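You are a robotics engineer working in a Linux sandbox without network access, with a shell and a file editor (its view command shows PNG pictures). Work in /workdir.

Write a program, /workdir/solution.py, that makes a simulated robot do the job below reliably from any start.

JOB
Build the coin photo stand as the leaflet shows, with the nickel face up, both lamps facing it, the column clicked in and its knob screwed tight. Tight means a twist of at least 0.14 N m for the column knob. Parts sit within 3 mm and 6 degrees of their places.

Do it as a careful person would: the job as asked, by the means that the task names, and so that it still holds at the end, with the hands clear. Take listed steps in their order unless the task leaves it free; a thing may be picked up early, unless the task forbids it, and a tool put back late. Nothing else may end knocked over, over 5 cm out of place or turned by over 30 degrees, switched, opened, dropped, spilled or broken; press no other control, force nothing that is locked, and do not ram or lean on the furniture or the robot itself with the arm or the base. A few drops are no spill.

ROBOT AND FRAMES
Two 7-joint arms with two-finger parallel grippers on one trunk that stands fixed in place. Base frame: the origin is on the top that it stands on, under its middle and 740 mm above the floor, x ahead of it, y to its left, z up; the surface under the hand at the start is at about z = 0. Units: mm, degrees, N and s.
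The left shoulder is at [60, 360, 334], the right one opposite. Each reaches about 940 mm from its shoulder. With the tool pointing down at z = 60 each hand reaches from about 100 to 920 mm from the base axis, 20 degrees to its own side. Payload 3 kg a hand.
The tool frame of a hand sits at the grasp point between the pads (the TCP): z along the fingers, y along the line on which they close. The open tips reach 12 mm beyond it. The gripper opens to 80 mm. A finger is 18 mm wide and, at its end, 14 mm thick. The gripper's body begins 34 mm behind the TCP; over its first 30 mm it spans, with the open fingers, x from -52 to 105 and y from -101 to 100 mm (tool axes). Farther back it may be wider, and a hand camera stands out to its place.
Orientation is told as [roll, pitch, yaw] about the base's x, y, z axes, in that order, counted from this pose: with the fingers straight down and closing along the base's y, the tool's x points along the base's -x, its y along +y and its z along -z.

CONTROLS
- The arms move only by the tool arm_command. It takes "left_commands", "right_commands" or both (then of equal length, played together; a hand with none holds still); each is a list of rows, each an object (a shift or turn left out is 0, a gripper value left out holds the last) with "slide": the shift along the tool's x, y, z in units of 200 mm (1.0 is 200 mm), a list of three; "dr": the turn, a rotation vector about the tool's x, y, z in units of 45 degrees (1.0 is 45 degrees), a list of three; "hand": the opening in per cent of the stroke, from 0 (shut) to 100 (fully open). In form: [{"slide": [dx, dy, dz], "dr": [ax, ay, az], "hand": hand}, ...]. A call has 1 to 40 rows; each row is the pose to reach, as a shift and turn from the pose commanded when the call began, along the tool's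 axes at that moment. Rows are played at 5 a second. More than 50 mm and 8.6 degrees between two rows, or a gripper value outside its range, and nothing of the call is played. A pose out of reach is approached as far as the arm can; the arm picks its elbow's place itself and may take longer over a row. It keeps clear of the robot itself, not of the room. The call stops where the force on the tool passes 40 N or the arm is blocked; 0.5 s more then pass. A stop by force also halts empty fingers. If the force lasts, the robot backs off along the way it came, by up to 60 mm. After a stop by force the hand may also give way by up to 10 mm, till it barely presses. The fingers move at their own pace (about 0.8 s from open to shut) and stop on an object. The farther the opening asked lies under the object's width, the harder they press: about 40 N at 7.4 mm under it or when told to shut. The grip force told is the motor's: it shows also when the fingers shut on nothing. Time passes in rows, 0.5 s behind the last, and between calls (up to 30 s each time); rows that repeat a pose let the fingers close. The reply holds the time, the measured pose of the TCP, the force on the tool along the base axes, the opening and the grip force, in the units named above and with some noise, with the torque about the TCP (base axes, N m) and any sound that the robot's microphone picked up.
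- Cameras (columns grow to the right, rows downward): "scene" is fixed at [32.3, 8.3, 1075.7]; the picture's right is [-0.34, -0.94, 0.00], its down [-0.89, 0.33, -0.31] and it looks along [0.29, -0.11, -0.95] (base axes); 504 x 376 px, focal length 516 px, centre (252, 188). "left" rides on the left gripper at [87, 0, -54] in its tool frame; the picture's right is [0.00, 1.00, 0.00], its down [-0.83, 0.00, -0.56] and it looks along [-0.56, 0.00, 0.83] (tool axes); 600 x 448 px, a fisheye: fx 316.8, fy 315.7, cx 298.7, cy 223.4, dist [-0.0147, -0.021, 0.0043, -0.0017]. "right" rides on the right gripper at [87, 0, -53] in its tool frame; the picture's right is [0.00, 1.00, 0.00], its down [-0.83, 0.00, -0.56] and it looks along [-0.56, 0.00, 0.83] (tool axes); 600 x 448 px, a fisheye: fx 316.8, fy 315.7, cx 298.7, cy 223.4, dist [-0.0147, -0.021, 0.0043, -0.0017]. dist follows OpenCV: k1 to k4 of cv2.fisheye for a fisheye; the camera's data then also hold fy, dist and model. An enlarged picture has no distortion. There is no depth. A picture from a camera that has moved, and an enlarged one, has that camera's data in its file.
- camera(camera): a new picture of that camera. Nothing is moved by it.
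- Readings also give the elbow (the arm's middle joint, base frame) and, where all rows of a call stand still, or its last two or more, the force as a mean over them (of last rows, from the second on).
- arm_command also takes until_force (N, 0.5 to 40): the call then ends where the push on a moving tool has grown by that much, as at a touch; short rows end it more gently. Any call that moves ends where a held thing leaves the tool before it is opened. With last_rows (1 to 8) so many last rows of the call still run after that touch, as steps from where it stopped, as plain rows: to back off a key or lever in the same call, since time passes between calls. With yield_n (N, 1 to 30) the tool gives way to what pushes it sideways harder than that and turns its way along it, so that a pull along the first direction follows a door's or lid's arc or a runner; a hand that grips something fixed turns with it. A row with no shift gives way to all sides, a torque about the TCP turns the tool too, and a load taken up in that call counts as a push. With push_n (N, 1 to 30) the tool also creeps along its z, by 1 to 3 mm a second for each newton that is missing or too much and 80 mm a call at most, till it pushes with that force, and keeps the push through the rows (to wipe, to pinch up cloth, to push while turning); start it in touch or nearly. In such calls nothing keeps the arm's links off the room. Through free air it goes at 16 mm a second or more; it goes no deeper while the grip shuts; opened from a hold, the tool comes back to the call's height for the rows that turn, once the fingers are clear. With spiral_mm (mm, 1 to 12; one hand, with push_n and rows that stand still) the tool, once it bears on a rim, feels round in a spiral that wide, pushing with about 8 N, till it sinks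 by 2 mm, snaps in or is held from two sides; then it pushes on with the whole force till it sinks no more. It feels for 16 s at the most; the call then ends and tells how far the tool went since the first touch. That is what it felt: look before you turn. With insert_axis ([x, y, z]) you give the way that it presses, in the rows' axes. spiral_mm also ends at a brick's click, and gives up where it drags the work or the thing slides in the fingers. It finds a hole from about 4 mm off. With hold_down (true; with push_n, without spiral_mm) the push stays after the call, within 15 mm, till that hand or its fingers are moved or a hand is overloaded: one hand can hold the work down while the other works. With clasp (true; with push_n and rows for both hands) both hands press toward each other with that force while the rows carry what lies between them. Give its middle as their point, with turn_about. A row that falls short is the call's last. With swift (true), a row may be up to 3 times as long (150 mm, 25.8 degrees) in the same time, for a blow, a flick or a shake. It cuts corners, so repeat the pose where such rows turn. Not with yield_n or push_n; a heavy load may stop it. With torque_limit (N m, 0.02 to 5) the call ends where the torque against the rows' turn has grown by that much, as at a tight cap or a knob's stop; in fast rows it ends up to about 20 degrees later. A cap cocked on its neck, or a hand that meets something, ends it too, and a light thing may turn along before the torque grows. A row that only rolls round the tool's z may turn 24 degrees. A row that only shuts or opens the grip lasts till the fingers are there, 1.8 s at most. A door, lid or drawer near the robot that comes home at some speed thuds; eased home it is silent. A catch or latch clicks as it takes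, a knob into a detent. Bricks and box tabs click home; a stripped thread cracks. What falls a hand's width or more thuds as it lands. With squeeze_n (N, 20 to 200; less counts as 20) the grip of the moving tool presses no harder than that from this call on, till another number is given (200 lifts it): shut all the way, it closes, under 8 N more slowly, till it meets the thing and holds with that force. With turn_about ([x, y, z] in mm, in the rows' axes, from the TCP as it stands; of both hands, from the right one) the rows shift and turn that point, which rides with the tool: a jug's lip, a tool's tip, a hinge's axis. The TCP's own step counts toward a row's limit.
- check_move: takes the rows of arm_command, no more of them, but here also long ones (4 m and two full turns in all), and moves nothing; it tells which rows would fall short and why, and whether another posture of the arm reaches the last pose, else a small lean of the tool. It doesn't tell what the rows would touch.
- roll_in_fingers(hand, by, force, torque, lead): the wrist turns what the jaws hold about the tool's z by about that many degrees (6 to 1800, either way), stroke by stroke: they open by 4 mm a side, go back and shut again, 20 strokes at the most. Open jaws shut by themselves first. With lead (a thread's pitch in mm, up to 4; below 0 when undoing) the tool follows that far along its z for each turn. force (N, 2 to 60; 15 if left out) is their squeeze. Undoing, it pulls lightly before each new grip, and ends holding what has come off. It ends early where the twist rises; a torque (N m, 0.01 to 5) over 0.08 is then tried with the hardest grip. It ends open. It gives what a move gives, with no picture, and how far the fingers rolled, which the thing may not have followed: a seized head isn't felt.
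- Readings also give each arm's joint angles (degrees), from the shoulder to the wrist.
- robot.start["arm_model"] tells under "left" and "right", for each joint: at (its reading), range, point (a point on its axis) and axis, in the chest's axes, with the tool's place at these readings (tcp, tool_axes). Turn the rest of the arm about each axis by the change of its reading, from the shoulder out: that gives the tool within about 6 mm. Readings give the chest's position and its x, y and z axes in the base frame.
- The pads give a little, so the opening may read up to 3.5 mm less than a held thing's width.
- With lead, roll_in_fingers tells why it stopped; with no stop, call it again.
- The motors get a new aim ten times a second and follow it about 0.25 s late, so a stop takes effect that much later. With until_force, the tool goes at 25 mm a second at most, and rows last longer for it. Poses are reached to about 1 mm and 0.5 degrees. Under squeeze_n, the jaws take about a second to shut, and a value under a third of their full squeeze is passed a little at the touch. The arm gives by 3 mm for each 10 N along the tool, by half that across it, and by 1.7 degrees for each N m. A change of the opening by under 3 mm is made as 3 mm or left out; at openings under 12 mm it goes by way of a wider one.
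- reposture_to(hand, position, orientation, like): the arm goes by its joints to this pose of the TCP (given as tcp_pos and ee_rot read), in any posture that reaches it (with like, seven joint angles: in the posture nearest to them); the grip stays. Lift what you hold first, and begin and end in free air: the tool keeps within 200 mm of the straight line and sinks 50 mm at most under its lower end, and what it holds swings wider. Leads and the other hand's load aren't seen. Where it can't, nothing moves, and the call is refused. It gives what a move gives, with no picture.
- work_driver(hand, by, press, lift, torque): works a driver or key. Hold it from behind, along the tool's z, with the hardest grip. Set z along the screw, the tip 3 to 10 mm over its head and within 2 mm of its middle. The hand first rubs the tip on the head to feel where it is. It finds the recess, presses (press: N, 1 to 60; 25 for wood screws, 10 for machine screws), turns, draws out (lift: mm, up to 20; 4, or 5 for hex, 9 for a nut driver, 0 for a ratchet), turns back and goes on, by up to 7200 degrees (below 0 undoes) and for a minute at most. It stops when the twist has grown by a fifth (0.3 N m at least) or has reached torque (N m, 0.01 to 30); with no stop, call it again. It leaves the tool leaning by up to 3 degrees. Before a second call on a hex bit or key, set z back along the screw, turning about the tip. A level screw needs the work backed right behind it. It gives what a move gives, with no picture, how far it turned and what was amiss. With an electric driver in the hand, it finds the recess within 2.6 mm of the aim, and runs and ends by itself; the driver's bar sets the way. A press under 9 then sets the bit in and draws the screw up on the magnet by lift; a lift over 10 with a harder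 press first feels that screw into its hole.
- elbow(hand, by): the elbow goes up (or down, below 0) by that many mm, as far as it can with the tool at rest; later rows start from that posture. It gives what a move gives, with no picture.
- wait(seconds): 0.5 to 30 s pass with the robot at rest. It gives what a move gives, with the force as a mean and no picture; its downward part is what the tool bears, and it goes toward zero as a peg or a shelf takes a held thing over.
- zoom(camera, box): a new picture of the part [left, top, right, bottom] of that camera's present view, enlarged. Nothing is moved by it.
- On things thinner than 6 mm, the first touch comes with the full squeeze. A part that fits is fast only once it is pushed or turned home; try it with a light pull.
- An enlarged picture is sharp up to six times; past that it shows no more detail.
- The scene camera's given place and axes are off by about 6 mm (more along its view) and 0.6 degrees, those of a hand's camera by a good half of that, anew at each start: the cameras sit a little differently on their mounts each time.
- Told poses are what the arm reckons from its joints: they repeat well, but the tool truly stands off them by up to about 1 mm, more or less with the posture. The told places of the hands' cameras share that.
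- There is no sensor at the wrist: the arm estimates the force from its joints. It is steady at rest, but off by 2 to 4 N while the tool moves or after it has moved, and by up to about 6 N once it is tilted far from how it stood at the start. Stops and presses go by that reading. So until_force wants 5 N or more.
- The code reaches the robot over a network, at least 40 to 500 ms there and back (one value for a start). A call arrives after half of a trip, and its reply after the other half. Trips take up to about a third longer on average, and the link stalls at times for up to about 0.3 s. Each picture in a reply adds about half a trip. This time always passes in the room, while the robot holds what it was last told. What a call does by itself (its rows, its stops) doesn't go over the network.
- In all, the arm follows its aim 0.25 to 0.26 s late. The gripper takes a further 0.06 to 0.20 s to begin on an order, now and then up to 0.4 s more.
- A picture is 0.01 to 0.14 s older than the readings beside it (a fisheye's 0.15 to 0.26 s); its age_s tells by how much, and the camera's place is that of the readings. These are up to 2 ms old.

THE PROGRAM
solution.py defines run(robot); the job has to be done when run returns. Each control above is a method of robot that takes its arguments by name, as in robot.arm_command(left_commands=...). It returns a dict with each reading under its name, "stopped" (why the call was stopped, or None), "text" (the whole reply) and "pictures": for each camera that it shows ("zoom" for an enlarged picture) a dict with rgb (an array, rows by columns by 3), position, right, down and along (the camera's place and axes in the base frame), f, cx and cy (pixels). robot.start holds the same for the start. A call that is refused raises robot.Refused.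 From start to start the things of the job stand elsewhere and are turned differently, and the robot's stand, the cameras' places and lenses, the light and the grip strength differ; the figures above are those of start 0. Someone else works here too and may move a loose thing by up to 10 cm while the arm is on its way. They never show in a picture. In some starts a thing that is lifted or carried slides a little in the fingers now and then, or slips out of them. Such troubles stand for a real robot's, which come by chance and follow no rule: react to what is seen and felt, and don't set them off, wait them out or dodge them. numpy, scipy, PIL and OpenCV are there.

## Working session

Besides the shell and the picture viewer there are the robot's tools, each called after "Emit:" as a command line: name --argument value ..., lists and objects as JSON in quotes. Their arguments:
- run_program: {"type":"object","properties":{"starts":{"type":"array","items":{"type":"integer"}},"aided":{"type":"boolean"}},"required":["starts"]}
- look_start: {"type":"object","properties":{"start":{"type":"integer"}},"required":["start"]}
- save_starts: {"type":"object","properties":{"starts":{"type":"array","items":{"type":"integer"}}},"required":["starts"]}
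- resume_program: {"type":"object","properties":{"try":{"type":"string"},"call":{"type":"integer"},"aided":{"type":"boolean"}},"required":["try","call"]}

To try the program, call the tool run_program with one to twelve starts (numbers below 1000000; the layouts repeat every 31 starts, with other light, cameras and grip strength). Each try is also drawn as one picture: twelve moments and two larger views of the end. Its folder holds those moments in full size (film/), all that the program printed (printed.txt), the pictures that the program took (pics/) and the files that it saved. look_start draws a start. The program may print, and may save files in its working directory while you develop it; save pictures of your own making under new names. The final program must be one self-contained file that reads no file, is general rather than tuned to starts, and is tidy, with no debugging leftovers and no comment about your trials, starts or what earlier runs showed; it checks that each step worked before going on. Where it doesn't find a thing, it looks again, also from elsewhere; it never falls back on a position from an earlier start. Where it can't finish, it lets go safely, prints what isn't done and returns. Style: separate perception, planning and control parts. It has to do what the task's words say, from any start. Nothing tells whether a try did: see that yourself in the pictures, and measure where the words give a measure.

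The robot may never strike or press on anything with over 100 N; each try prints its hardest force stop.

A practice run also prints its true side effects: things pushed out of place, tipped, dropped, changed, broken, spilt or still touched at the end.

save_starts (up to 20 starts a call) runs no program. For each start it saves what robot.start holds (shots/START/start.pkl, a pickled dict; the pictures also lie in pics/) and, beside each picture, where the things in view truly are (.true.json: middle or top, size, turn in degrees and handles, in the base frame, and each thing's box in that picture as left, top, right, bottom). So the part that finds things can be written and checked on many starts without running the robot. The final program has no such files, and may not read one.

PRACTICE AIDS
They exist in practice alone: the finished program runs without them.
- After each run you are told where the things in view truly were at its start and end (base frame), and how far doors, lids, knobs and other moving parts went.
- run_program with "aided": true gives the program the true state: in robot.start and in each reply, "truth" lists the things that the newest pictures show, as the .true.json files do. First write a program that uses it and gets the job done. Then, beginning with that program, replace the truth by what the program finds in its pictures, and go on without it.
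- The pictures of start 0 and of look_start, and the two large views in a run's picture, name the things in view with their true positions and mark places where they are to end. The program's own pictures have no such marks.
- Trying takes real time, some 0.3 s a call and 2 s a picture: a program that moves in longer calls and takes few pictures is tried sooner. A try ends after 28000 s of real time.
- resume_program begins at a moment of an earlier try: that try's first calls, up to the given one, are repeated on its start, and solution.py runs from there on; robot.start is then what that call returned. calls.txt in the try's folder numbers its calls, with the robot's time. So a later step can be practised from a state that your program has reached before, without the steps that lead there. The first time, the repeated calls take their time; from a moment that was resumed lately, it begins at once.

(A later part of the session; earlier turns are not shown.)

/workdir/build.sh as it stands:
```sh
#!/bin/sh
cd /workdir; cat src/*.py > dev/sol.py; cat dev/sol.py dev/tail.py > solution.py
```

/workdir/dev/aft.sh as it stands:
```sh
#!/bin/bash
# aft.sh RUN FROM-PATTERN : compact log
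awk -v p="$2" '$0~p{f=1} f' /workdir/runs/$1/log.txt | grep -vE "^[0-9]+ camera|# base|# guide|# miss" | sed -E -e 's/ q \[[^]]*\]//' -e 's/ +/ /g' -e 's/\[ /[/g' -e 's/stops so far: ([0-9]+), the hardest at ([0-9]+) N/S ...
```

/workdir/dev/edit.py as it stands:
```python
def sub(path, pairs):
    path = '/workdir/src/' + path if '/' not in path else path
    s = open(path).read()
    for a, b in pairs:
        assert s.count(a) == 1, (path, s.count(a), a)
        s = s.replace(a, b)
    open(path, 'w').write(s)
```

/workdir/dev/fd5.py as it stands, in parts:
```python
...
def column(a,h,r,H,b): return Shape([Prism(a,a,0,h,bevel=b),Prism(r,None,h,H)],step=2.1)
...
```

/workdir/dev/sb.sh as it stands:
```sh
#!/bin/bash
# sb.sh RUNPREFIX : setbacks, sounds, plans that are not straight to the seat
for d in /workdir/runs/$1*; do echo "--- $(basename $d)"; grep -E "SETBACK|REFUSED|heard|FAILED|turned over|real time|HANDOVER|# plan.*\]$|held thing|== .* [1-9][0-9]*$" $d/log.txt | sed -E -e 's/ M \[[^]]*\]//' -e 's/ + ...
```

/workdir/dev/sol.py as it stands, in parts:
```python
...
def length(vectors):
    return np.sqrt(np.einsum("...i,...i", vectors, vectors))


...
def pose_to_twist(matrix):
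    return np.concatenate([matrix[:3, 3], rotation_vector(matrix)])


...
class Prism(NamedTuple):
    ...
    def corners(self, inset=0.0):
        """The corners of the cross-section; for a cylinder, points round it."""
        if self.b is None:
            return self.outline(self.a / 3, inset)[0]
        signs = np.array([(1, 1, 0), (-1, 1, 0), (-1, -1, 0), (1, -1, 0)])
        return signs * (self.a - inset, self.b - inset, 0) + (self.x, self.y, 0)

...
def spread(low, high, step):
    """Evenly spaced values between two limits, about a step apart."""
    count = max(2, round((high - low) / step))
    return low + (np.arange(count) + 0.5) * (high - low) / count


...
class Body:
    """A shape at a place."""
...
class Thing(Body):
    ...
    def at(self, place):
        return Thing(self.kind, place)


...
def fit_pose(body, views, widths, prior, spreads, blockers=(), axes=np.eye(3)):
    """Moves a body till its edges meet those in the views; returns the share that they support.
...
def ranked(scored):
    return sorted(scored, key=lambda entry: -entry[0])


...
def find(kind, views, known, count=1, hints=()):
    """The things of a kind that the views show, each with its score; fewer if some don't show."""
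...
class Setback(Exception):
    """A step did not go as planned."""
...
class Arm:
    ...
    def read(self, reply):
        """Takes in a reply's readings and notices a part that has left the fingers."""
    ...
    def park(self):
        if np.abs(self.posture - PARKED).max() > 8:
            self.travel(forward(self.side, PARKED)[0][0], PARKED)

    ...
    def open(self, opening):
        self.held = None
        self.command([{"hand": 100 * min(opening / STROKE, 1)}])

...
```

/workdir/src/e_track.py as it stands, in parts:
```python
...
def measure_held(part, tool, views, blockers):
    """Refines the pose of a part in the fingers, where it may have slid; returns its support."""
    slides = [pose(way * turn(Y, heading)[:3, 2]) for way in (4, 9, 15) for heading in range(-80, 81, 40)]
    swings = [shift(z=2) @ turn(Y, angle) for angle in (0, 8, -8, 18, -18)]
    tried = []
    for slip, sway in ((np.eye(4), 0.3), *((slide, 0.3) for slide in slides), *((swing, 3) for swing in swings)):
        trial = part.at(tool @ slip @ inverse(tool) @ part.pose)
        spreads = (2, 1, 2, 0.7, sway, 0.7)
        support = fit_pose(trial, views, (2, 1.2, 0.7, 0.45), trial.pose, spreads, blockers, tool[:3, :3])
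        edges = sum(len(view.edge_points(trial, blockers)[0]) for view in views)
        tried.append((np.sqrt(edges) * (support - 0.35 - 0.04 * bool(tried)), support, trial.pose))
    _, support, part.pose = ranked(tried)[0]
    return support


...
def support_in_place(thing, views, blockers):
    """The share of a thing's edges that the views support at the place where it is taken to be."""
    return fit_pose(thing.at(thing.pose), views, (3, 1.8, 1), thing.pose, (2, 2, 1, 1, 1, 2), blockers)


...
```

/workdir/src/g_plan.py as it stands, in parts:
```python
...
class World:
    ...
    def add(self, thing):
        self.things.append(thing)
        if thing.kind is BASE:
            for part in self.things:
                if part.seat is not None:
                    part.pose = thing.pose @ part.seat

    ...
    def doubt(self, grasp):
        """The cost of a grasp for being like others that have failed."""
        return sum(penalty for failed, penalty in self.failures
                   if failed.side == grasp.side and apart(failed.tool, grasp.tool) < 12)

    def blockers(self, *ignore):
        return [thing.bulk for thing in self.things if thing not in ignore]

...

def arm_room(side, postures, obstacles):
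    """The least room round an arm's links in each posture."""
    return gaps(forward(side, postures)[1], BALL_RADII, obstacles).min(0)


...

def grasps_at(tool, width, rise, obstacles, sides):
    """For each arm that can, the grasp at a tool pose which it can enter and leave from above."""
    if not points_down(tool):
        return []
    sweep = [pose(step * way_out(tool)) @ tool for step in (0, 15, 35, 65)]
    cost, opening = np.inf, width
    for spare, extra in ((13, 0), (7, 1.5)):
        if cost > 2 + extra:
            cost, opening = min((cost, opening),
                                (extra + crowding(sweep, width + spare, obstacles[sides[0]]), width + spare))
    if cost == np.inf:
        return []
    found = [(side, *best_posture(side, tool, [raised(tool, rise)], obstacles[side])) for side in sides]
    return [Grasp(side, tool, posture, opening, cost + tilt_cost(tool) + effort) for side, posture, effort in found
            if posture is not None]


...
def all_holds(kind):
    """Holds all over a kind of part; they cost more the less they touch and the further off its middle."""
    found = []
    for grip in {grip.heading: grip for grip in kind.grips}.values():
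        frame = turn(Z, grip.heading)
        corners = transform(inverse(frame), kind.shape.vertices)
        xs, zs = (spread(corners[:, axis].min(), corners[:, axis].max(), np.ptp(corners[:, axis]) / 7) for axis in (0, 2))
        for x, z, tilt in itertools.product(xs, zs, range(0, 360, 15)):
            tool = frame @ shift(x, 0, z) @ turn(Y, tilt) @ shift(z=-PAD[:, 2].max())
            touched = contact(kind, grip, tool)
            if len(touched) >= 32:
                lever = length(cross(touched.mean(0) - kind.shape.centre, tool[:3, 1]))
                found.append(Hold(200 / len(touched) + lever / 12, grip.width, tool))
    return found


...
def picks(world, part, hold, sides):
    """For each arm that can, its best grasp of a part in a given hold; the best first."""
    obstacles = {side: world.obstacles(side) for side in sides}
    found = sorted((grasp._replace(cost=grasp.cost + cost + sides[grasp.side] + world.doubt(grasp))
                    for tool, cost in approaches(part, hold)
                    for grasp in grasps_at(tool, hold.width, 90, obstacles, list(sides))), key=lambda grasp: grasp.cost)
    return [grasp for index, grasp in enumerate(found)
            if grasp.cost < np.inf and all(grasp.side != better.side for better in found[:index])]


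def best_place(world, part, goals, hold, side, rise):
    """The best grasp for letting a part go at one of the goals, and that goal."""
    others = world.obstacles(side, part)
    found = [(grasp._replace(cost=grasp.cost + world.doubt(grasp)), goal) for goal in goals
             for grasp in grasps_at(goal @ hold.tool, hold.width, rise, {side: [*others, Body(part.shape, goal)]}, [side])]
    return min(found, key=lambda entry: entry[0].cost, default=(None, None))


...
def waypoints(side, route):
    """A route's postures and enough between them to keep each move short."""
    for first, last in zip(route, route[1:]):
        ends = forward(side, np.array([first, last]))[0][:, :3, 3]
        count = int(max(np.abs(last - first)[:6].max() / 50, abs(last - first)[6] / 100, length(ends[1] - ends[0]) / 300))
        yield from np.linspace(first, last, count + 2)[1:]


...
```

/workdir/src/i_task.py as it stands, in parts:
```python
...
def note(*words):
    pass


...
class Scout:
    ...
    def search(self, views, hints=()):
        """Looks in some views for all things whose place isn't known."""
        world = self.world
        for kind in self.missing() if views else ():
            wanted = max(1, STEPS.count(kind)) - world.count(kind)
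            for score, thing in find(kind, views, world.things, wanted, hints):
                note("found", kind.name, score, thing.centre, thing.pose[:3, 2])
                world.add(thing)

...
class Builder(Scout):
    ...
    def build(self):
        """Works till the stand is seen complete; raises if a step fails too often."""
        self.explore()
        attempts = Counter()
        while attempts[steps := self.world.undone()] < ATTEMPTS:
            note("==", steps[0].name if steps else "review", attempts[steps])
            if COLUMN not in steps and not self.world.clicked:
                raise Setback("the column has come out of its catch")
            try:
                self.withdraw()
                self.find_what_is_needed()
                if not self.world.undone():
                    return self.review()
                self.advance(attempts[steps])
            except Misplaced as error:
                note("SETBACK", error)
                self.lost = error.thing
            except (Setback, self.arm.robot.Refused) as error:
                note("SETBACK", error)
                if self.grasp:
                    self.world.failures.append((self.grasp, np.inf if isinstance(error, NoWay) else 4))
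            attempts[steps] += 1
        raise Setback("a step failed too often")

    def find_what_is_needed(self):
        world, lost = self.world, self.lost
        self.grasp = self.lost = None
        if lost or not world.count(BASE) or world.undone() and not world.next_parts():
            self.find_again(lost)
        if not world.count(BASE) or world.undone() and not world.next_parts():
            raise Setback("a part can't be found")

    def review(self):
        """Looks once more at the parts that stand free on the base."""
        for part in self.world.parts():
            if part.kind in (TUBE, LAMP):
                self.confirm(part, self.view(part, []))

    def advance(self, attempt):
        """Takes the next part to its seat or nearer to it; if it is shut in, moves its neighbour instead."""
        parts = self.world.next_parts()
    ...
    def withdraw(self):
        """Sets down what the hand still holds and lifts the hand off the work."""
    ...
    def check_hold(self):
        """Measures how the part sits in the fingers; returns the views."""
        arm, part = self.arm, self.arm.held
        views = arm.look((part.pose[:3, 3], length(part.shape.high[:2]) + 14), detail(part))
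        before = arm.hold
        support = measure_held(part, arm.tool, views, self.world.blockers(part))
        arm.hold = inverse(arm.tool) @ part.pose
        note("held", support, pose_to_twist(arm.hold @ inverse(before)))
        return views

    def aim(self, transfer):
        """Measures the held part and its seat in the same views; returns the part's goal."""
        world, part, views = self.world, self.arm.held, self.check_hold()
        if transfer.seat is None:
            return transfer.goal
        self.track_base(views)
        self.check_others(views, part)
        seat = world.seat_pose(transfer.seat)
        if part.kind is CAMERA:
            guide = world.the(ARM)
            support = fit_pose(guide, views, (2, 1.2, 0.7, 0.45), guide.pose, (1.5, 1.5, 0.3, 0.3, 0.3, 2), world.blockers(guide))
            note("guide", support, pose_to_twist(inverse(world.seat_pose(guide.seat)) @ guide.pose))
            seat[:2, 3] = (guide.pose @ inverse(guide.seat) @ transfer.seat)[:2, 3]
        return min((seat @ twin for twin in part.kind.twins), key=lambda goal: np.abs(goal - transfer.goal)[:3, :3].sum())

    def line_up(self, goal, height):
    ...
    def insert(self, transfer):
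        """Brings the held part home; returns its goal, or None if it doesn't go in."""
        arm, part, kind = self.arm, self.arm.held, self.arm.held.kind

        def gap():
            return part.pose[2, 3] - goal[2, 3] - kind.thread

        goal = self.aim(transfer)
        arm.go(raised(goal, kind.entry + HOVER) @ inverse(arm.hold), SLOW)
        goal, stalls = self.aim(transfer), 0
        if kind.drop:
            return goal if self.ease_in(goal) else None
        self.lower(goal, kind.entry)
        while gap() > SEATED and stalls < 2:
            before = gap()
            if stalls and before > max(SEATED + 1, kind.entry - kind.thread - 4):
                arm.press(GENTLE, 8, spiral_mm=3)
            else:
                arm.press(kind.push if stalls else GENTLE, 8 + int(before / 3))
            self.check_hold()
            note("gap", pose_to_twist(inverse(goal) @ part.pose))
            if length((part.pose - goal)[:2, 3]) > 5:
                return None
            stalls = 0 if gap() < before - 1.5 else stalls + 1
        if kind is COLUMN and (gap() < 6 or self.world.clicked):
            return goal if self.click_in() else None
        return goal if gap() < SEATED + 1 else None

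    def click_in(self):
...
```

View /workdir/runs/034_start46/film.png

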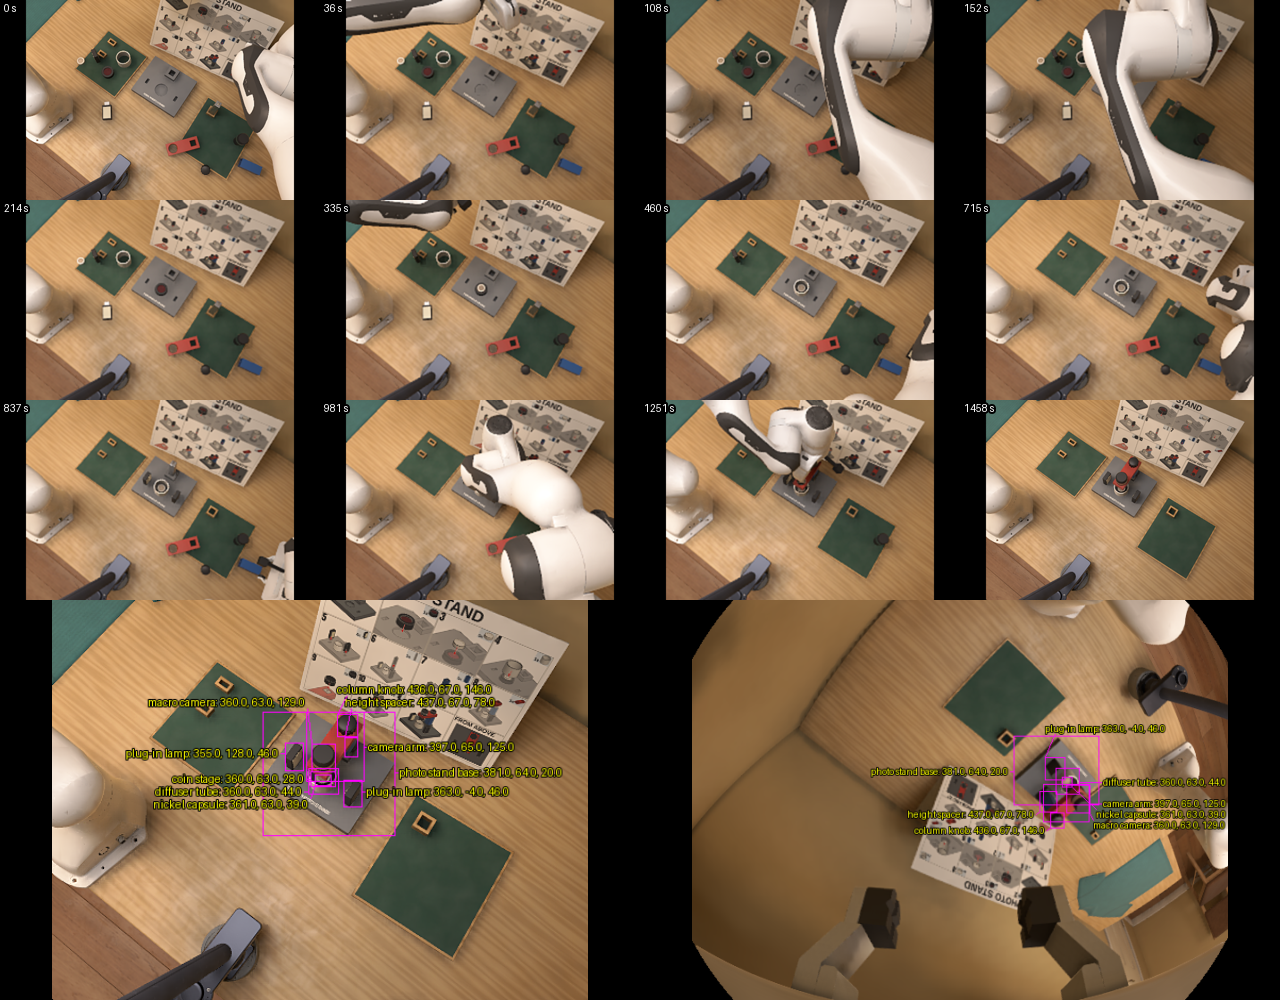

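```bash
cd /workdir && cat runs/034_start46/printed.txt | head -20; dev/aft.sh 034_start46 "lamp 2" | head -60 | cut -c1-190; grep -n "note(" src/*.py | cut -c1-140; awk 'length>120{print FILENAME": "FNR}' src/*.py
```

```text
The stand is built.
 # == lamp 2
267 t460 repo r [441.2 -423.5 239.8] [0. -12. 30.] w 49.1 g 0.0 F [-0.2 -1.5 -1.3] M [0.17 -0.21 -0.14] 
268 t463 repo r [461.5 -419.6 232.6] [0. 12. -0.] w 49.1 g 0.1 F [-0.1 -0.5 -0.2] M [-0.07 0.04 -0.06] 
271 t467 repo r [459. -376.2 227.3] [-9. -0. -45.] w 49.1 g 0.1 F [-0.6 -0.6 -1.1] M [-0.01 -0.2 -0.12] 
272 t470 repo r [450. -339.3 218. ] [0. -12. -90.] w 49.1 g 0.1 F [-0.5 -0.8 -0.5] M [-0.09 -0.08 -0.05] 
275 t475 repo r [478.6 -359.6 218.5] [-9. 5. 0.] w 49.1 g 0.0 F [1.1 -1. 0. ] M [0.04 0.09 -0.23] 
276 t479 repo r [505.5 -386.3 217.9] [9. 5. 91.] w 49.1 g 0.1 F [-0.4 -0.9 -1.8] M [-0.11 0.1 -0.13] 
277 t482 repo r [530.2 -419.6 218.7] [0. -12. -180.] w 49.1 g 0.0 F [0.8 -0.7 -0.4] M [-0.01 0.02 -0.17] 
 # found lamp 0.81 [425.86 -419.99 7.69] [-1. -0. -0.]
280 t489 repo r [530.5 -418.5 278.6] [0. -12. 180.] w 49.1 g 0.0 F [-0.4 -0.9 0.2] M [0.07 -0.15 -0.19] 
281 t491 repo r [607. -168.9 299.4] [-1. -8. 170.] w 49.1 g 0.1 F [0.2 -1.6 0.1] M [0.09 -0.2 -0.14] 
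282 t493 repo r [539.7 110.8 300.2] [-2. -10. 160.] w 49.1 g 0.0 F [-0.4 -0.7 -0.2] M [0.05 -0.22 -0.07] 
283 t495 repo r [317.9 342.3 285.4] [0. -12. 150.] w 49.1 g 0.1 F [0.1 -0.9 -1.8] M [0.05 -0.14 -0.08] 
284 t497 repo r [318.3 341.6 154.4] [0. -12. 150.] w 49.1 g 0.0 F [0. -0.7 0.4] M [0.01 -0.17 -0.01] 
 # inspect 0.89 [-1.01 0.24 -0.13]
 # plan [308.76 346.81 44.07] [0. -0. 1.] right 0.02 1.12 0.06 seat
288 t502 arm_ r n1 [318.5 341.9 155.7] [0. -12. 150.] w 49.1 g 0.1 F [0.2 -1.6 0.3] M [0.11 -0.18 -0.03] 
289 t504 repo r [309.2 347. 94.5] [0. 0. 150.] w 49.1 g 0.0 F [-0.2 -0.1 -0.3] M [-0.04 -0.11 0.03] 
 # inspect 0.86 [-0.54 0.05 -0.33]
293 t508 arm_ r n2 [308.6 347.4 90.1] [0. -0. 150.] w 49.1 g 0.0 F [0.2 0.3 -0.4] M [-0.13 -0.06 0.01] 
294 t510 arm_ r n5 il_force=10 [308.5 346.8 65. ] [0. -0. 150.] w 49.1 g 0.1 F [0.2 -0.3 -1.1] M [-0.05 0. -0.02] 
295 t512 arm_ r n4 queeze_n=60 [308.4 346.8 64.9] [0. -0. 150.] w 36.1 g 29.3 F [0.4 -0.4 -1. ] M [-0.05 0. -0.02] 
296 t514 arm_ r n7 [308.8 346.5 94.9] [0. -0. 149.] w 36.1 g 29.2 F [0.5 -0.4 0.2] M [-0.05 0.01 -0.21] 
297 t516 arm_ r n1 [308.7 346.6 124.6] [0. -0. 150.] w 36.1 g 28.8 F [-0.4 -1.5 -0.2] M [0.06 0.03 -0.11] 
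298 t518 repo r [359.5 198.5 166.5] [1. -1. 124.] w 36.1 g 28.3 F [0.5 -0.7 -1. ] M [-0.03 0.06 -0.09] 
299 t520 repo r [362.3 -3.4 168.5] [0. -0. 94.] w 35.9 g 29.2 F [0.8 0.5 -0.3] M [-0.13 0.09 -0.01] 
300 t521 repo r [362.8 -3.3 108.9] [0. -0. 93.] w 35.9 g 28.5 F [-0.1 -0.2 -0.8] M [-0.01 -0.1 -0.1 ] 
 # held 0.82 [-0.67 0.64 0.16 0.19 -0.15 -0.1 ]
305 t527 arm_ r n4 [362.2 -4.2 90. ] [0. -0. 93.] w 35.9 g 29.7 F [-0.3 -1.4 -1.2] M [-0.01 -0.14 0.02] 
 # held 0.83 [0.26 -0.29 0.25 -0. -0.08 0. ]
310 t532 arm_ r n1 [362.5 -4. 86.1] [0. -0. 93.] w 35.9 g 28.5 F [-0.6 -0.8 -2. ] M [0.05 -0.19 -0.06] 
311 t535 arm_ r n9 il_force=9 [362.6 -3.6 69.2] [0. -0. 93.] w 35.9 g 29.0 F [0.6 -0.6 -1.1] M [0.02 -0.08 0.03] 
312 t537 arm_ r n3 il_force=11 [363.2 -3.2 66.6] [0. -0. 93.] w 35.9 g 28.9 F [0.2 -0.8 -0.9] M [-0.08 -0.08 -0.06] STOP 
 # down [0.15 0.38 -0.47 0.15 0.01 -0.12]
314 t540 arm_ r n1 [362.8 -3.6 66.6] [0. 0. 93.] w 48.9 g 0.1 F [-0.3 -0.3 -1.1] M [-0.07 -0.11 -0.04] 
315 t542 arm_ r n6 [362.2 -3.5 92. ] [0. 0. 93.] w 48.9 g 0.1 F [-0.5 -1.3 -0.3] M [0.05 -0.09 -0.12] 
316 t543 arm_ r n1 [362.7 -4. 121.4] [0. 0. 93.] w 48.9 g 0.1 F [-0.6 -0.3 -1.8] M [0.01 -0.06 -0.2 ] 
 # seated 0.79 [0.13 -0.08 -0.64 -0.35 -0.04 -0.09]
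 # == lamp 0
320 t550 repo r [362. -4.2 251. ] [0. 0. 93.] w 48.9 g 0.0 F [-1.1 -0.6 -0.4] M [0.04 -0.18 -0.1 ] 
321 t552 repo r [472.3 -199.3 179.4] [3. 5. 47.] w 48.9 g 0.1 F [-0.5 -1.9 -1.2] M [0.07 -0.03 -0.05] 
322 t554 repo r [461.3 -420.1 114. ] [0. 12. -0.] w 48.9 g 0.1 F [0. -1.7 -1. ] M [0.19 0.1 -0.1 ] 
 # inspect 0.8 [-0.31 0.18 0.29]
 # plan [425.73 -419.88 7.8 ] [-1. -0. 0.] right 0.01 15.01 0.0 [570. -264. 8.]
326 t561 arm_ r n1 [461.7 -420.3 114.2] [0. 12. 0.] w 48.9 g 0.1 F [-0.7 -1.3 -1.6] M [0.04 -0.09 -0.13] 
327 t563 repo r [404.8 -420. 42.5] [0. -0. -0.] w 48.9 g 0.0 F [0.6 -0.5 -1.6] M [0.03 -0.01 -0.01] 
 # inspect 0.79 [0.18 -0.08 -0.14]
331 t568 arm_ r n2 [404.8 -420.1 37.2] [0. -0. -0.] w 48.9 g 0.2 F [0.3 -0.8 -0.7] M [-0.01 -0.06 -0.08] 
332 t570 arm_ r n5 il_force=10 [405.2 -420.1 12.6] [0. -0. -0.] w 48.9 g 0.1 F [0. -1. -1.] M [0.11 -0.12 0.11] 
333 t572 arm_ r n4 queeze_n=60 [405.1 -420. 12.7] [0. -0. -0.] w 35.5 g 28.9 F [0. -1.2 -1.1] M [0.11 -0.11 0.11] 
334 t574 arm_ r n6 [404.8 -420.4 40.5] [0. -0. -0.] w 8.6 g 0.0 F [-0.6 -0.6 -0.9] M [-0.02 -0.13 -0.26] STOP stopped in row 6 (right hand): the held thing left the tool; the commanded pose 
 # SETBACK the lamp is not where it was
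 # == lamp 1
335 t576 arm_ r n8 [404.4 -420.7 77.8] [0. -0. 0.] w 0.0 g 21.0 F [-0.1 -0.8 -0.9] M [-0.01 -0.11 -0.18] 
336 t578 repo r [403.9 -421. 239.5] [0. -0. 0.] w 0.0 g 20.5 F [0.6 -1.1 -0.1] M [0.08 0.09 -0.17] 
337 t580 repo r [437. -420.3 232.4] [0. 12. 0.] w 0.0 g 20.5 F [0. -1.3 -0.5] M [-0.05 -0.14 -0.1 ] 
340 t585 repo r [436.4 -373.8 231.7] [-8. 0. -45.] w 0.0 g 20.1 F [-1.3 -2. -0.6] M [0.12 -0.23 -0.08] 
341 t587 repo r [425.4 -340.3 218.5] [0. -12. -90.] w 0.0 g 20.6 F [1.4 -1.4 -0.6] M [0.01 0.02 -0.03] 
344 t592 repo r [456.8 -340.4 231.3] [-2. 3. 1.] w 0.0 g 20.4 F [-0.4 -0.3 -1.4] M [-0.13 -0.03 -0.06] 
345 t596 repo r [482. -369.4 220.6] [9. -2. 91.] w 0.0 g 20.3 F [1.1 0.3 -0.9] M [-0.09 0.16 -0.11] 
src/e_track.py:129:        note("turned over", part.kind.name)
src/e_track.py:168:    note("seated", support, pose_to_twist(inverse(goal) @ part.pose))
src/i_task.py:15:def note(*words):
src/i_task.py:70:                note("found", kind.name, score, thing.centre, thing.pose[:3, 2])
src/i_task.py:111:        note("base", support, pose_to_twist(inverse(base.pose) @ trial.pose))
src/i_task.py:188:            note("==", steps[0].name if steps else "review", attempts[steps])
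src/i_task.py:198:                note("SETBACK", error)
src/i_task.py:201:                note("SETBACK", error)
src/i_task.py:257:        note("inspect", support, trial.centre - part.centre)
src/i_task.py:288:            note("plan", part.centre, part.pose[:3, 2], transfer.pick.side, angle_between(transfer.pick.tool[:3, 2], -Z), 
src/i_task.py:343:        note("held", support, pose_to_twist(arm.hold @ inverse(before)))
src/i_task.py:357:            note("guide", support, pose_to_twist(inverse(world.seat_pose(guide.seat)) @ guide.pose))
src/i_task.py:366:        note("miss", miss)
src/i_task.py:374:        note("down", pose_to_twist(inverse(goal) @ arm.held.pose))
src/i_task.py:382:            note("down", pose_to_twist(inverse(goal) @ part.pose))
src/i_task.py:407:            note("gap", pose_to_twist(inverse(goal) @ part.pose))
src/i_task.py:481:        note("FAILED", _tb.format_exc())
src/g_plan.py: 264
src/g_plan.py: 307
src/g_plan.py: 601
src/i_task.py: 288
src/i_task.py: 356
src/i_task.py: 359
```

```bash
cd /workdir && export OMP_NUM_THREADS=1 && cat > dev/e2.py <<'EOF'
from edit import sub
sub('e_track.py',[
('''where it may have slid; returns its support."""''','''where it may have slid or swung."""'''),
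('''    for slip, sway in ((np.eye(4), 0.3), *((slide, 0.3) for slide in slides), *((swing, 3) for swing in swings)):
''','''    for slip, sway in (*((slide, 0.3) for slide in (np.eye(4), *slides)), *((swing, 3) for swing in swings)):
'''),
('''        tried.append((np.sqrt(edges) * (support - 0.35 - 0.04 * bool(tried)), support, trial.pose))
    _, support, part.pose = ranked(tried)[0]
    return support
''','''        tried.append((np.sqrt(edges) * (support - 0.35 - 0.04 * bool(tried)), trial.pose))
    note("held", support_in_place(part.at(ranked(tried)[0][1]), views, blockers), pose_to_twist(inverse(tool) @ ranked(tried)[0][1] @ inverse(part.pose) @ tool))
    part.pose = ranked(tried)[0][1]
'''),
])
sub('g_plan.py',[
('''        xs, zs = (spread(corners[:, axis].min(), corners[:, axis].max(), np.ptp(corners[:, axis]) / 7) for axis in (0, 2))
''','''        xs, _, zs = (spread(column.min(), column.max(), np.ptp(column) / 7) for column in corners.T)
'''),
('''    found = [(grasp._replace(cost=grasp.cost + world.doubt(grasp)), goal) for goal in goals
             for grasp in grasps_at(goal @ hold.tool, hold.width, rise, {side: [*others, Body(part.shape, goal)]}, [side])]
''','''    found = [(grasp._replace(cost=grasp.cost + world.doubt(grasp)), goal) for goal in goals
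             for grasp in grasps_at(goal @ hold.tool, hold.width, rise, {side: [*others, Body(part.shape, goal)]})]
'''),
('''def grasps_at(tool, width, rise, obstacles, sides):
    """For each arm that can, the grasp at a tool pose which it can enter and leave from above."""
''','''def grasps_at(tool, width, rise, obstacles):
    """For each arm that can, the grasp at a tool pose which it can enter and leave from above.

    `obstacles` names the arms that may be used, each with what it has to keep clear of.
    """
'''),
('''    cost, opening = np.inf, width
    for spare''','''    cost, opening, sides = np.inf, width, list(obstacles)
    for spare'''),
('''    found = sorted((grasp._replace(cost=grasp.cost + cost + sides[grasp.side] + world.doubt(grasp))
                    for tool, cost in approaches(part, hold)
                    for grasp in grasps_at(tool, hold.width, 90, obstacles, list(sides))), key=lambda grasp: grasp.cost)
''','''    found = [grasp._replace(cost=grasp.cost + cost + sides[grasp.side] + world.doubt(grasp))
             for tool, cost in approaches(part, hold) for grasp in grasps_at(tool, hold.width, 90, obstacles)]
    found.sort(key=lambda grasp: grasp.cost)
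'''),
('''        count = int(max(np.abs(last - first)[:6].max() / 50, abs(last - first)[6] / 100, length(ends[1] - ends[0]) / 300))
''','''        turns = np.abs(last - first)
        count = int(max(turns[:6].max() / 50, turns[6] / 100, length(ends[1] - ends[0]) / 300))
'''),
('''    return None




class Router''','''    return None


class Router''') if False else ('def arm_room(','def arm_room('),
])
sub('i_task.py',[
('''        before = arm.hold
        support = measure_held(part, arm.tool, views, self.world.blockers(part))
        arm.hold = inverse(arm.tool) @ part.pose
        note("held", support, pose_to_twist(arm.hold @ inverse(before)))
''','''        measure_held(part, arm.tool, views, self.world.blockers(part))
        arm.hold = inverse(arm.tool) @ part.pose
'''),
('''            support = fit_pose(guide, views, (2, 1.2, 0.7, 0.45), guide.pose, (1.5, 1.5, 0.3, 0.3, 0.3, 2), world.blockers(guide))
            note("guide", support, pose''','''            spreads = (1.5, 1.5, 0.3, 0.3, 0.3, 2)
            fit_pose(guide, views, (2, 1.2, 0.7, 0.45), guide.pose, spreads, world.blockers(guide))
            note("guide", pose'''),
('''        return min((seat @ twin for twin in part.kind.twins), key=lambda goal: np.abs(goal - transfer.goal)[:3, :3].sum())
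''','''        goals = [seat @ twin for twin in part.kind.twins]
        return min(goals, key=lambda goal: np.abs(goal - transfer.goal)[:3, :3].sum())
'''),
('''            for score, thing in find(kind, views, world.things, wanted, hints):
                note("found", kind.name, score, thing''','''            for _, thing in find(kind, views, world.things, wanted, hints):
                note("found", kind.name, _, thing'''),
('''            except Misplaced as error:
                note("SETBACK", error)
                self.lost = error.thing
            except (Setback, self.arm.robot.Refused) as error:
                note("SETBACK", error)
                if self.grasp:
                    self.world.failures.append((self.grasp, np.inf if isinstance(error, NoWay) else 4))
            attempts[steps] += 1
        raise Setback("a step failed too often")
''','''            except (Setback, self.arm.robot.Refused) as error:
                self.learn_from(error)
            attempts[steps] += 1
        raise Setback("a step failed too often")

    def learn_from(self, error):
        """Keeps in mind what has to be looked for again, or which grasp has failed."""
        note("SETBACK", error)
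        print(f"Trying again: {error}.")
        if isinstance(error, Misplaced):
            self.lost = error.thing
        elif self.grasp:
            self.world.failures.append((self.grasp, np.inf if isinstance(error, NoWay) else 4))

    def leave(self):
        """Lets go of what is still held and takes the hand away from the work."""
        for _ in range(3):
            try:
                self.withdraw()
                return self.arm.park()
            except (Setback, self.arm.robot.Refused) as error:
                self.learn_from(error)
'''),
('''        note("FAILED", _tb.format_exc())
        with suppress(Exception):
            builder.withdraw()
    with suppress(Setback, robot.Refused):
        builder.arm.park()''','''        note("FAILED", _tb.format_exc())
    builder.leave()'''),
])
EOF
cd dev && python3 e2.py && cd .. && cat > dev/final.py <<'EOF'
import re,glob,ast,builtins,collections
s=''.join(open(f).read() for f in sorted(glob.glob('/workdir/src/*.py')))
s=s.replace('def note(*words):\n    pass\n\n\n','')
s=''.join(l for l in s.splitlines(True) if not l.lstrip().startswith('note('))
s=re.sub(r'\n{4,}','\n\n\n',s)
open('/workdir/dev/final_solution.py','w').write(s)
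t=ast.parse(s)
for i,l in enumerate(s.splitlines(),1):
    if len(l)>120 or l!=l.rstrip(): print('line',i,len(l))
loads=collections.Counter(n.id for n in ast.walk(t) if isinstance(n,ast.Name) and isinstance(n.ctx,ast.Load))
attrs=collections.Counter(n.attr for n in ast.walk(t) if isinstance(n,ast.Attribute) and isinstance(n.ctx,ast.Load))
defs=set()
for n in ast.walk(t):
    if isinstance(n,(ast.FunctionDef,ast.ClassDef)):
        defs.add(n.name)
        if not loads[n.name] and not attrs[n.name] and not n.name.startswith('__'): print('unused def',n.name)
    if isinstance(n,ast.alias):
        defs.add(n.asname or n.name)
        if not loads[n.asname or n.name]: print('unused import',n.name)
    if isinstance(n,ast.Name) and isinstance(n.ctx,ast.Store):
        defs.add(n.id)
        if not loads[n.id] and not attrs[n.id] and n.id!='_': print('unused name',n.id)
    if isinstance(n,ast.arg): defs.add(n.arg)
    if isinstance(n,ast.ExceptHandler) and n.name: defs.add(n.name)
    if isinstance(n,ast.Attribute) and isinstance(n.ctx,ast.Store) and not attrs[n.attr]: print('unused attr',n.attr)
    if isinstance(n,ast.FunctionDef):
        used={m.id for m in ast.walk(n) if isinstance(m,ast.Name) and isinstance(m.ctx,ast.Load)}
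        for v in {m.id for m in ast.walk(n) if isinstance(m,ast.Name) and isinstance(m.ctx,ast.Store)}|{a.arg for a in n.args.args}:
            if v not in used and v not in('_','self'): print('unused local',n.name,v)
print('undefined',[k for k in loads if k not in defs and not hasattr(builtins,k)], len(s.splitlines()),'lines')
EOF
python3 dev/final.py; ./build.sh; cd dev; timeout 500 python3 pl.py 2 2>&1 | tail -15
```

```text
unused def run
undefined [] 2422 lines
2 7s stag r c3 t0/0 r212 0+0s | caps r c6 t0/0 r122 1+0s | tube r c1 t0/0 r112 0+0s | lamp l c1 t0/0 r211 0+0s | lamp>[550. 320.] l c19 t45/45 r122 2+0s | lamp l c1 t0/0 r113 0+0s | colu r c2 t0/0 r212 0+0s | spac l c6 t15/15 r222 0+0s | arm l c3 t0/0 r112 0+0s | knob l c6 t0/0 r111 0+0s | came l c4 t0/0 r111 1+0s
```

Emit:
run_program --starts '[96,97,98,100,101,104]'

```text
start 96: the program ran to its end; ended at 983 s after 648 calls; force stops 0; side effects: none; picture: runs/035_start96/film.png
truly, at the start (base frame, mm): photo stand base middle [290.0, -156.0, 20.0], turned 94.0 degrees; coin stage middle [303.0, 33.0, 18.0], turned 150.0 degrees; nickel capsule middle [207.0, 229.0, 5.0], turned -112.0 degrees; diffuser tube middle [402.0, 49.0, 28.0], turned -63.0 degrees; plug-in lamp middle [311.0, 183.0, 44.0], turned -84.0 degrees; plug-in lamp middle [508.0, 175.0, 18.0], turned 176.0 degrees; height spacer middle [320.0, -522.0, 46.0], turned 28.0 degrees; camera arm middle [320.0, -328.0, 18.0], turned -124.0 degrees; macro camera middle [514.0, -430.0, 19.0], turned 115.0 degrees; square column middle [405.0, -355.0, 80.0], turned -90.0 degrees; column knob middle [232.0, -497.0, 18.0], turned -12.0 degrees; photo stand leaflet middle [616.0, -95.0, 133.0], turned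 -101.0 degrees; stage parts board middle [335.0, 95.0, 11.0], turned -90.0 degrees; camera parts board middle [335.0, -420.0, 14.0], turned -90.0 degrees
truly, at the end (base frame, mm): photo stand base middle [289.0, -156.0, 20.0], turned 93.0 degrees; coin stage middle [312.0, -155.0, 28.0], turned 78.0 degrees; nickel capsule middle [311.0, -155.0, 39.0], turned 147.0 degrees; diffuser tube middle [312.0, -155.0, 44.0], turned 90.0 degrees; plug-in lamp middle [315.0, -221.0, 46.0], turned -177.0 degrees; plug-in lamp middle [307.0, -89.0, 46.0], turned 3.0 degrees; height spacer middle [234.0, -159.0, 78.0], turned 93.0 degrees; camera arm middle [274.0, -157.0, 125.0], turned 93.0 degrees; macro camera middle [310.0, -155.0, 130.0], turned -37.0 degrees; square column middle [234.0, -159.0, 78.0], turned -87.0 degrees; column knob middle [234.0, -159.0, 146.0], turned -54.0 degrees
Trying again: the knob is not where it was.
The stand is built.

start 97: the program ran to its end; ended at 891 s after 581 calls; force stops 0; side effects: none; picture: runs/035_start97/film.png
truly, at the start (base frame, mm): photo stand base middle [365.0, -139.0, 20.0], turned -95.0 degrees; coin stage middle [275.0, 40.0, 18.0], turned -90.0 degrees; nickel capsule middle [202.0, 227.0, 5.0], turned -147.0 degrees; diffuser tube middle [350.0, 24.0, 28.0], turned -146.0 degrees; plug-in lamp middle [339.0, 258.0, 8.0], turned -40.0 degrees; plug-in lamp middle [427.0, 147.0, 44.0], turned -178.0 degrees; height spacer middle [264.0, -316.0, 46.0], turned -173.0 degrees; camera arm middle [205.0, -335.0, 16.0], turned 4.0 degrees; macro camera middle [355.0, -445.0, 49.0], turned 6.0 degrees; square column middle [405.0, -355.0, 80.0], turned -90.0 degrees; column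 knob middle [284.0, -510.0, 18.0], turned -13.0 degrees; photo stand leaflet middle [612.0, -205.0, 133.0], turned -78.0 degrees; camera parts board middle [335.0, -420.0, 14.0], turned -90.0 degrees; stage parts board middle [335.0, 95.0, 11.0], turned -90.0 degrees
truly, at the end (base frame, mm): photo stand base middle [365.0, -139.0, 20.0], turned -95.0 degrees; coin stage middle [342.0, -138.0, 28.0], turned 160.0 degrees; nickel capsule middle [342.0, -137.0, 39.0], turned 28.0 degrees; diffuser tube middle [342.0, -138.0, 44.0], turned -119.0 degrees; plug-in lamp middle [348.0, -71.0, 46.0], turned -5.0 degrees; plug-in lamp middle [337.0, -203.0, 46.0], turned 175.0 degrees; height spacer middle [420.0, -144.0, 78.0], turned 175.0 degrees; camera arm middle [380.0, -140.0, 125.0], turned -96.0 degrees; macro camera middle [343.0, -136.0, 129.0], turned 16.0 degrees; square column middle [419.0, -144.0, 78.0], turned 175.0 degrees; column knob middle [419.0, -144.0, 146.0], turned -62.0 degrees
Trying again: the diffuser tube is not where it was.
The stand is built.

start 98: the program ran to its end; ended at 979 s after 607 calls; force stops 0; side effects: none; picture: runs/035_start98/film.png
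truly, at the start (base frame, mm): photo stand base middle [378.0, 44.0, 20.0], turned -92.0 degrees; coin stage middle [268.0, 280.0, 18.0], turned 84.0 degrees; nickel capsule middle [261.0, 438.0, 5.0], turned 32.0 degrees; diffuser tube middle [343.0, 261.0, 28.0], turned -19.0 degrees; plug-in lamp middle [227.0, 356.0, 44.0], turned -53.0 degrees; plug-in lamp middle [440.0, 283.0, 44.0], turned -83.0 degrees; height spacer middle [326.0, -133.0, 46.0], turned 0.0 degrees; camera arm middle [214.0, -140.0, 18.0], turned -89.0 degrees; macro camera middle [523.0, -325.0, 19.0], turned 118.0 degrees; square column middle [406.0, -155.0, 80.0], turned -90.0 degrees; column knob middle [156.0, -246.0, 10.0], turned -58.0 degrees; photo stand leaflet middle [582.0, 76.0, 133.0], turned -90.0 degrees; camera parts board middle [336.0, -220.0, 14.0], turned -90.0 degrees; stage parts board middle [335.0, 295.0, 11.0], turned -90.0 degrees
truly, at the end (base frame, mm): photo stand base middle [378.0, 44.0, 20.0], turned -92.0 degrees; coin stage middle [356.0, 45.0, 28.0], turned -8.0 degrees; nickel capsule middle [355.0, 46.0, 39.0], turned 91.0 degrees; diffuser tube middle [356.0, 45.0, 44.0], turned -80.0 degrees; plug-in lamp middle [358.0, 111.0, 46.0], turned -2.0 degrees; plug-in lamp middle [354.0, -21.0, 46.0], turned 178.0 degrees; height spacer middle [432.0, 43.0, 78.0], turned -2.0 degrees; camera arm middle [393.0, 44.0, 125.0], turned -92.0 degrees; macro camera middle [356.0, 45.0, 130.0], turned 77.0 degrees; column knob middle [433.0, 43.0, 146.0], turned -179.0 degrees
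The stand is built.

start 100: the program ran to its end; ended at 916 s after 557 calls; force stops 0; side effects: none; picture: runs/035_start100/film.png
truly, at the start (base frame, mm): photo stand base middle [309.0, 40.0, 20.0], turned 25.0 degrees; coin stage middle [275.0, 240.0, 18.0], turned -90.0 degrees; nickel capsule middle [253.0, 357.0, 13.0], turned 145.0 degrees; diffuser tube middle [385.0, 240.0, 28.0], turned -90.0 degrees; plug-in lamp middle [229.0, 409.0, 36.0], turned 8.0 degrees; plug-in lamp middle [405.0, 389.0, 44.0], turned 170.0 degrees; height spacer middle [443.0, -253.0, 46.0], turned 65.0 degrees; camera arm middle [249.0, -151.0, 18.0], turned 62.0 degrees; macro camera middle [308.0, -295.0, 49.0], turned -116.0 degrees; square column middle [405.0, -155.0, 80.0], turned -90.0 degrees; column knob middle [218.0, -270.0, 18.0], turned -158.0 degrees; photo stand leaflet middle [619.0, -4.0, 133.0], turned -93.0 degrees; camera parts board middle [335.0, -220.0, 14.0], turned -90.0 degrees; stage parts board middle [335.0, 295.0, 11.0], turned -90.0 degrees
truly, at the end (base frame, mm): photo stand base middle [309.0, 40.0, 20.0], turned 25.0 degrees; coin stage middle [318.0, 20.0, 28.0], turned -34.0 degrees; nickel capsule middle [317.0, 20.0, 39.0], turned 125.0 degrees; diffuser tube middle [318.0, 21.0, 44.0], turned -37.0 degrees; plug-in lamp middle [258.0, -8.0, 46.0], turned 115.0 degrees; plug-in lamp middle [378.0, 49.0, 46.0], turned -65.0 degrees; height spacer middle [285.0, 90.0, 78.0], turned 25.0 degrees; camera arm middle [302.0, 54.0, 125.0], turned 24.0 degrees; macro camera middle [317.0, 20.0, 130.0], turned 59.0 degrees; column knob middle [285.0, 90.0, 146.0], turned -73.0 degrees
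Trying again: the diffuser tube is not where it was.
The stand is built.

start 101: the program ran to its end; ended at 798 s after 486 calls; force stops 0; side effects: none; picture: runs/035_start101/film.png
truly, at the start (base frame, mm): photo stand base middle [320.0, 67.0, 20.0], turned -175.0 degrees; coin stage middle [236.0, 221.0, 18.0], turned 59.0 degrees; nickel capsule middle [243.0, 315.0, 13.0], turned 45.0 degrees; diffuser tube middle [356.0, 277.0, 28.0], turned -169.0 degrees; plug-in lamp middle [262.0, 418.0, 36.0], turned 3.0 degrees; plug-in lamp middle [310.0, 192.0, 44.0], turned 154.0 degrees; height spacer middle [160.0, -81.0, 38.0], turned 180.0 degrees; camera arm middle [318.0, -130.0, 18.0], turned 177.0 degrees; macro camera middle [349.0, -308.0, 49.0], turned 60.0 degrees; square column middle [405.0, -155.0, 80.0], turned -90.0 degrees; column knob middle [242.0, -308.0, 18.0], turned -14.0 degrees; stage parts board middle [335.0, 295.0, 11.0], turned -90.0 degrees; photo stand leaflet middle [628.0, 51.0, 133.0], turned -83.0 degrees; camera parts board middle [335.0, -220.0, 14.0], turned -90.0 degrees
truly, at the end (base frame, mm): photo stand base middle [320.0, 67.0, 20.0], turned -175.0 degrees; coin stage middle [318.0, 90.0, 28.0], turned -154.0 degrees; nickel capsule middle [318.0, 90.0, 39.0], turned 148.0 degrees; diffuser tube middle [319.0, 90.0, 44.0], turned -44.0 degrees; plug-in lamp middle [253.0, 83.0, 46.0], turned 95.0 degrees; plug-in lamp middle [384.0, 95.0, 46.0], turned -85.0 degrees; height spacer middle [325.0, 12.0, 78.0], turned 5.0 degrees; camera arm middle [321.0, 52.0, 125.0], turned -175.0 degrees; macro camera middle [319.0, 88.0, 130.0], turned -41.0 degrees; column knob middle [325.0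, 12.0, 146.0], turned 36.0 degrees
The stand is built.

start 104: the program ran to its end; ended at 1063 s after 591 calls; force stops 0; side effects: none; picture: runs/035_start104/film.png
truly, at the start (base frame, mm): photo stand base middle [324.0, -67.0, 20.0], turned -161.0 degrees; coin stage middle [306.0, 128.0, 18.0], turned -177.0 degrees; nickel capsule middle [294.0, 289.0, 13.0], turned -174.0 degrees; diffuser tube middle [385.0, 140.0, 28.0], turned -90.0 degrees; plug-in lamp middle [219.0, 332.0, 36.0], turned -104.0 degrees; plug-in lamp middle [392.0, 359.0, 18.0], turned 97.0 degrees; height spacer middle [400.0, -379.0, 46.0], turned -76.0 degrees; camera arm middle [271.0, -280.0, 18.0], turned -74.0 degrees; macro camera middle [332.0, -423.0, 49.0], turned 47.0 degrees; square column middle [403.0, -253.0, 80.0], turned -91.0 degrees; column knob middle [235.0, -418.0, 18.0], turned 80.0 degrees; photo stand leaflet middle [611.0, -95.0, 133.0], turned -89.0 degrees; camera parts board middle [331.0, -317.0, 14.0], turned -91.0 degrees; stage parts board middle [335.0, 195.0, 11.0], turned -90.0 degrees
truly, at the end (base frame, mm): photo stand base middle [324.0, -68.0, 20.0], turned -161.0 degrees; coin stage middle [317.0, -47.0, 28.0], turned -6.0 degrees; nickel capsule middle [317.0, -46.0, 39.0], turned 84.0 degrees; diffuser tube middle [317.0, -46.0, 44.0], turned -75.0 degrees; plug-in lamp middle [379.0, -25.0, 46.0], turned -71.0 degrees; plug-in lamp middle [254.0, -69.0, 46.0], turned 110.0 degrees; height spacer middle [342.0, -119.0, 78.0], turned -161.0 degrees; camera arm middle [329.0, -82.0, 125.0], turned -161.0 degrees; macro camera middle [317.0, -47.0, 130.0], turned 67.0 degrees; column knob middle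 [342.0, -119.0, 146.0], turned 58.0 degrees
Trying again: the arm finds no way there.
The stand is built.
```

```bash
cd /workdir && dev/sb.sh 035 | grep -v "real time"; for r in 035_start97 035_start100 035_start96; do echo "=== $r"; grep -B14 -A1 "SETBACK" runs/$r/log.txt | grep -v " repo " | sed -E -e 's/ M \[[^]]*\]//' -e 's/ +/ /g' | cut -c1-190; grep -A40 SETBACK runs/$r/log.txt | grep -E "# (found|seated)" | head -3; done
```

```text
--- 035_start100
 # plan [252.84 357.42 12.65] [ 0.01 -0.01 1. ] right 15.74 7.86 15.0 [ 570. -340. 0.]
 # == nickel capsule 1
 # SETBACK the diffuser tube is not where it was
 # == diffuser tube 1
 # plan [229.29 408.6 35.59] [-0. 0. 1.] left 45.0 15.22 45.0 [549.9 320.17 0. ]
 # == lamp 1
384 t523 arm_ r heard: snap
--- 035_start101
239 reposture_to REFUSED
308 t401 arm_ l heard: snap
--- 035_start104
185 reposture_to REFUSED
194 reposture_to REFUSED
197 reposture_to REFUSED
200 reposture_to REFUSED
203 reposture_to REFUSED
206 reposture_to REFUSED
209 reposture_to REFUSED
212 reposture_to REFUSED
215 reposture_to REFUSED
 # SETBACK the arm finds no way there
 # == lamp 1
 # plan [392.31 358.62 17.72] [-0.12 0.99 0. ] left 44.99 11.79 45.0 [550.1 239.83 0. ]
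 # == lamp 1
368 t549 arm_ l heard: snap
 # plan [ 234.7 -417.8 16.79] [ 0. -0. 1.] left 15.0 14.24 15.0 [550. 240. 0.]
 # == knob 1
--- 035_start96
133 reposture_to REFUSED
 # plan [507.22 174.48 17.32] [ 0.99 -0.14 0. ] left 14.99 21.29 75.0 [370. 300.2 0. ]
 # == lamp 1
290 reposture_to REFUSED
356 t439 arm_ l heard: snap
 # plan [ 231.58 -496.73 17.07] [-0. -0. 1.] right 15.01 11.45 15.0 [450. -80. 0.]
476 reposture_to REFUSED
 # == knob 1
 # SETBACK the knob is not where it was
 # == knob 2
 # plan [ 513.51 -429.7 18.7 ] [1. 0.03 0.09] right 42.1 11.89 45.0 [ 550. -420. 0.]
 # == macro camera 1
--- 035_start97
 # SETBACK the diffuser tube is not where it was
 # == coin stage 1
 # plan [339.31 258.18 7.84] [ 0.64 0.77 -0. ] left 45.0 13.5 45.0 [569.9 119.83 0. ]
 # == lamp 1
340 t417 arm_ l heard: snap
391 reposture_to REFUSED
 # plan [ 205.64 -334.52 15.14] [-0.24 -0.01 0.97] left 44.59 19.1 45.0 [550. 120. 20.]
 # == camera arm 1
497 reposture_to REFUSED
--- 035_start98
 # plan [260.84 438.15 4.77] [-0. 0. 1.] left 15.0 12.8 15.0 [ 330. -220. 8.]
142 reposture_to REFUSED
 # == nickel capsule 1
357 t486 arm_ r heard: snap
 # plan [ 155.86 -246.49 9.26] [-0. -0. 1.] left 15.0 11.47 15.0 [370. 220. 8.]
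 # == knob 1
 # plan [ 522.78 -325.21 19.29] [0.99 0.06 0.09] right 40.0 8.93 45.0 [ 570. -260. 0.]
 # == macro camera 1
=== 035_start97
66 camera
71 camera
 # == coin stage 0
75 camera
 # inspect 0.77 [0.22 0.47 0.14]
 # plan [275.3 40.61 18.21] [-0. -0. 1.] left 0.01 3.13 0.07 seat
77 t112 arm_ l commands=1 [274. 40.9 117.7] [ -0. -12. 0.] w 61.0 g 0.1 F [1.1 0. 0.9] 
80 camera
 # inspect 0.82 [-0.34 0.18 -0.02]
 # SETBACK the diffuser tube is not where it was
 # == coin stage 1
   # found diffuser tube 0.61 [400.67  94.16  28.53] [-0.   -0.01  1.  ]
=== 035_start100
176 t252 arm_ r commands=6 [317.9 19.8 75.1] [ 0. 0. 70.] w 43.5 g 0.1 F [-1.6 0.7 -3. ] 
177 t253 arm_ r commands=1 [318.4 19.9 105.3] [ 0. 0. 70.] w 43.5 g 0.0 F [0.2 1.3 0. ] 
179 camera
 # seated 0.85 [-0.27 0.23 -1.19 -0.23 -0.36 0. ]
 # == diffuser tube 0
183 camera
 # inspect 0.94 [-0.07 0.37 -0.02]
 # plan [384.7 240.06 27.93] [-0. 0. 1.] right 0.0 1.04 0.05 seat
185 t261 arm_ r commands=1 [384.5 233.3 134.4] [ 0. -12. 90.] w 69.4 g 0.0 F [ 0.6 0.3 -1.2] 
189 camera
 # inspect 0.16 [2.25 0.52 0.03]
 # SETBACK the diffuser tube is not where it was
 # == diffuser tube 1
   # found diffuser tube 0.48 [299.88 268.11  27.47] [ 0.01 -0.    1.  ]
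=== 035_start96
504 camera
 # inspect 0.77 [0.39 0.43 0.04]
 # plan [450.39 -79.57 9.04] [ 0. -0. 1.] left 0.0 3.52 0.02 seat
506 t636 arm_ l commands=1 [447.5 -81.5 103.6] [ 0. -12. -150.] w 46.8 g 0.0 F [0.7 1.3 0.9] 
511 camera
 # inspect 0.11 [-0.09 2.17 -0.03]
 # SETBACK the knob is not where it was
 # == knob 2
   # found knob 0.78 [474.77 -15.68   8.68] [0.04 0.   1.  ]
```

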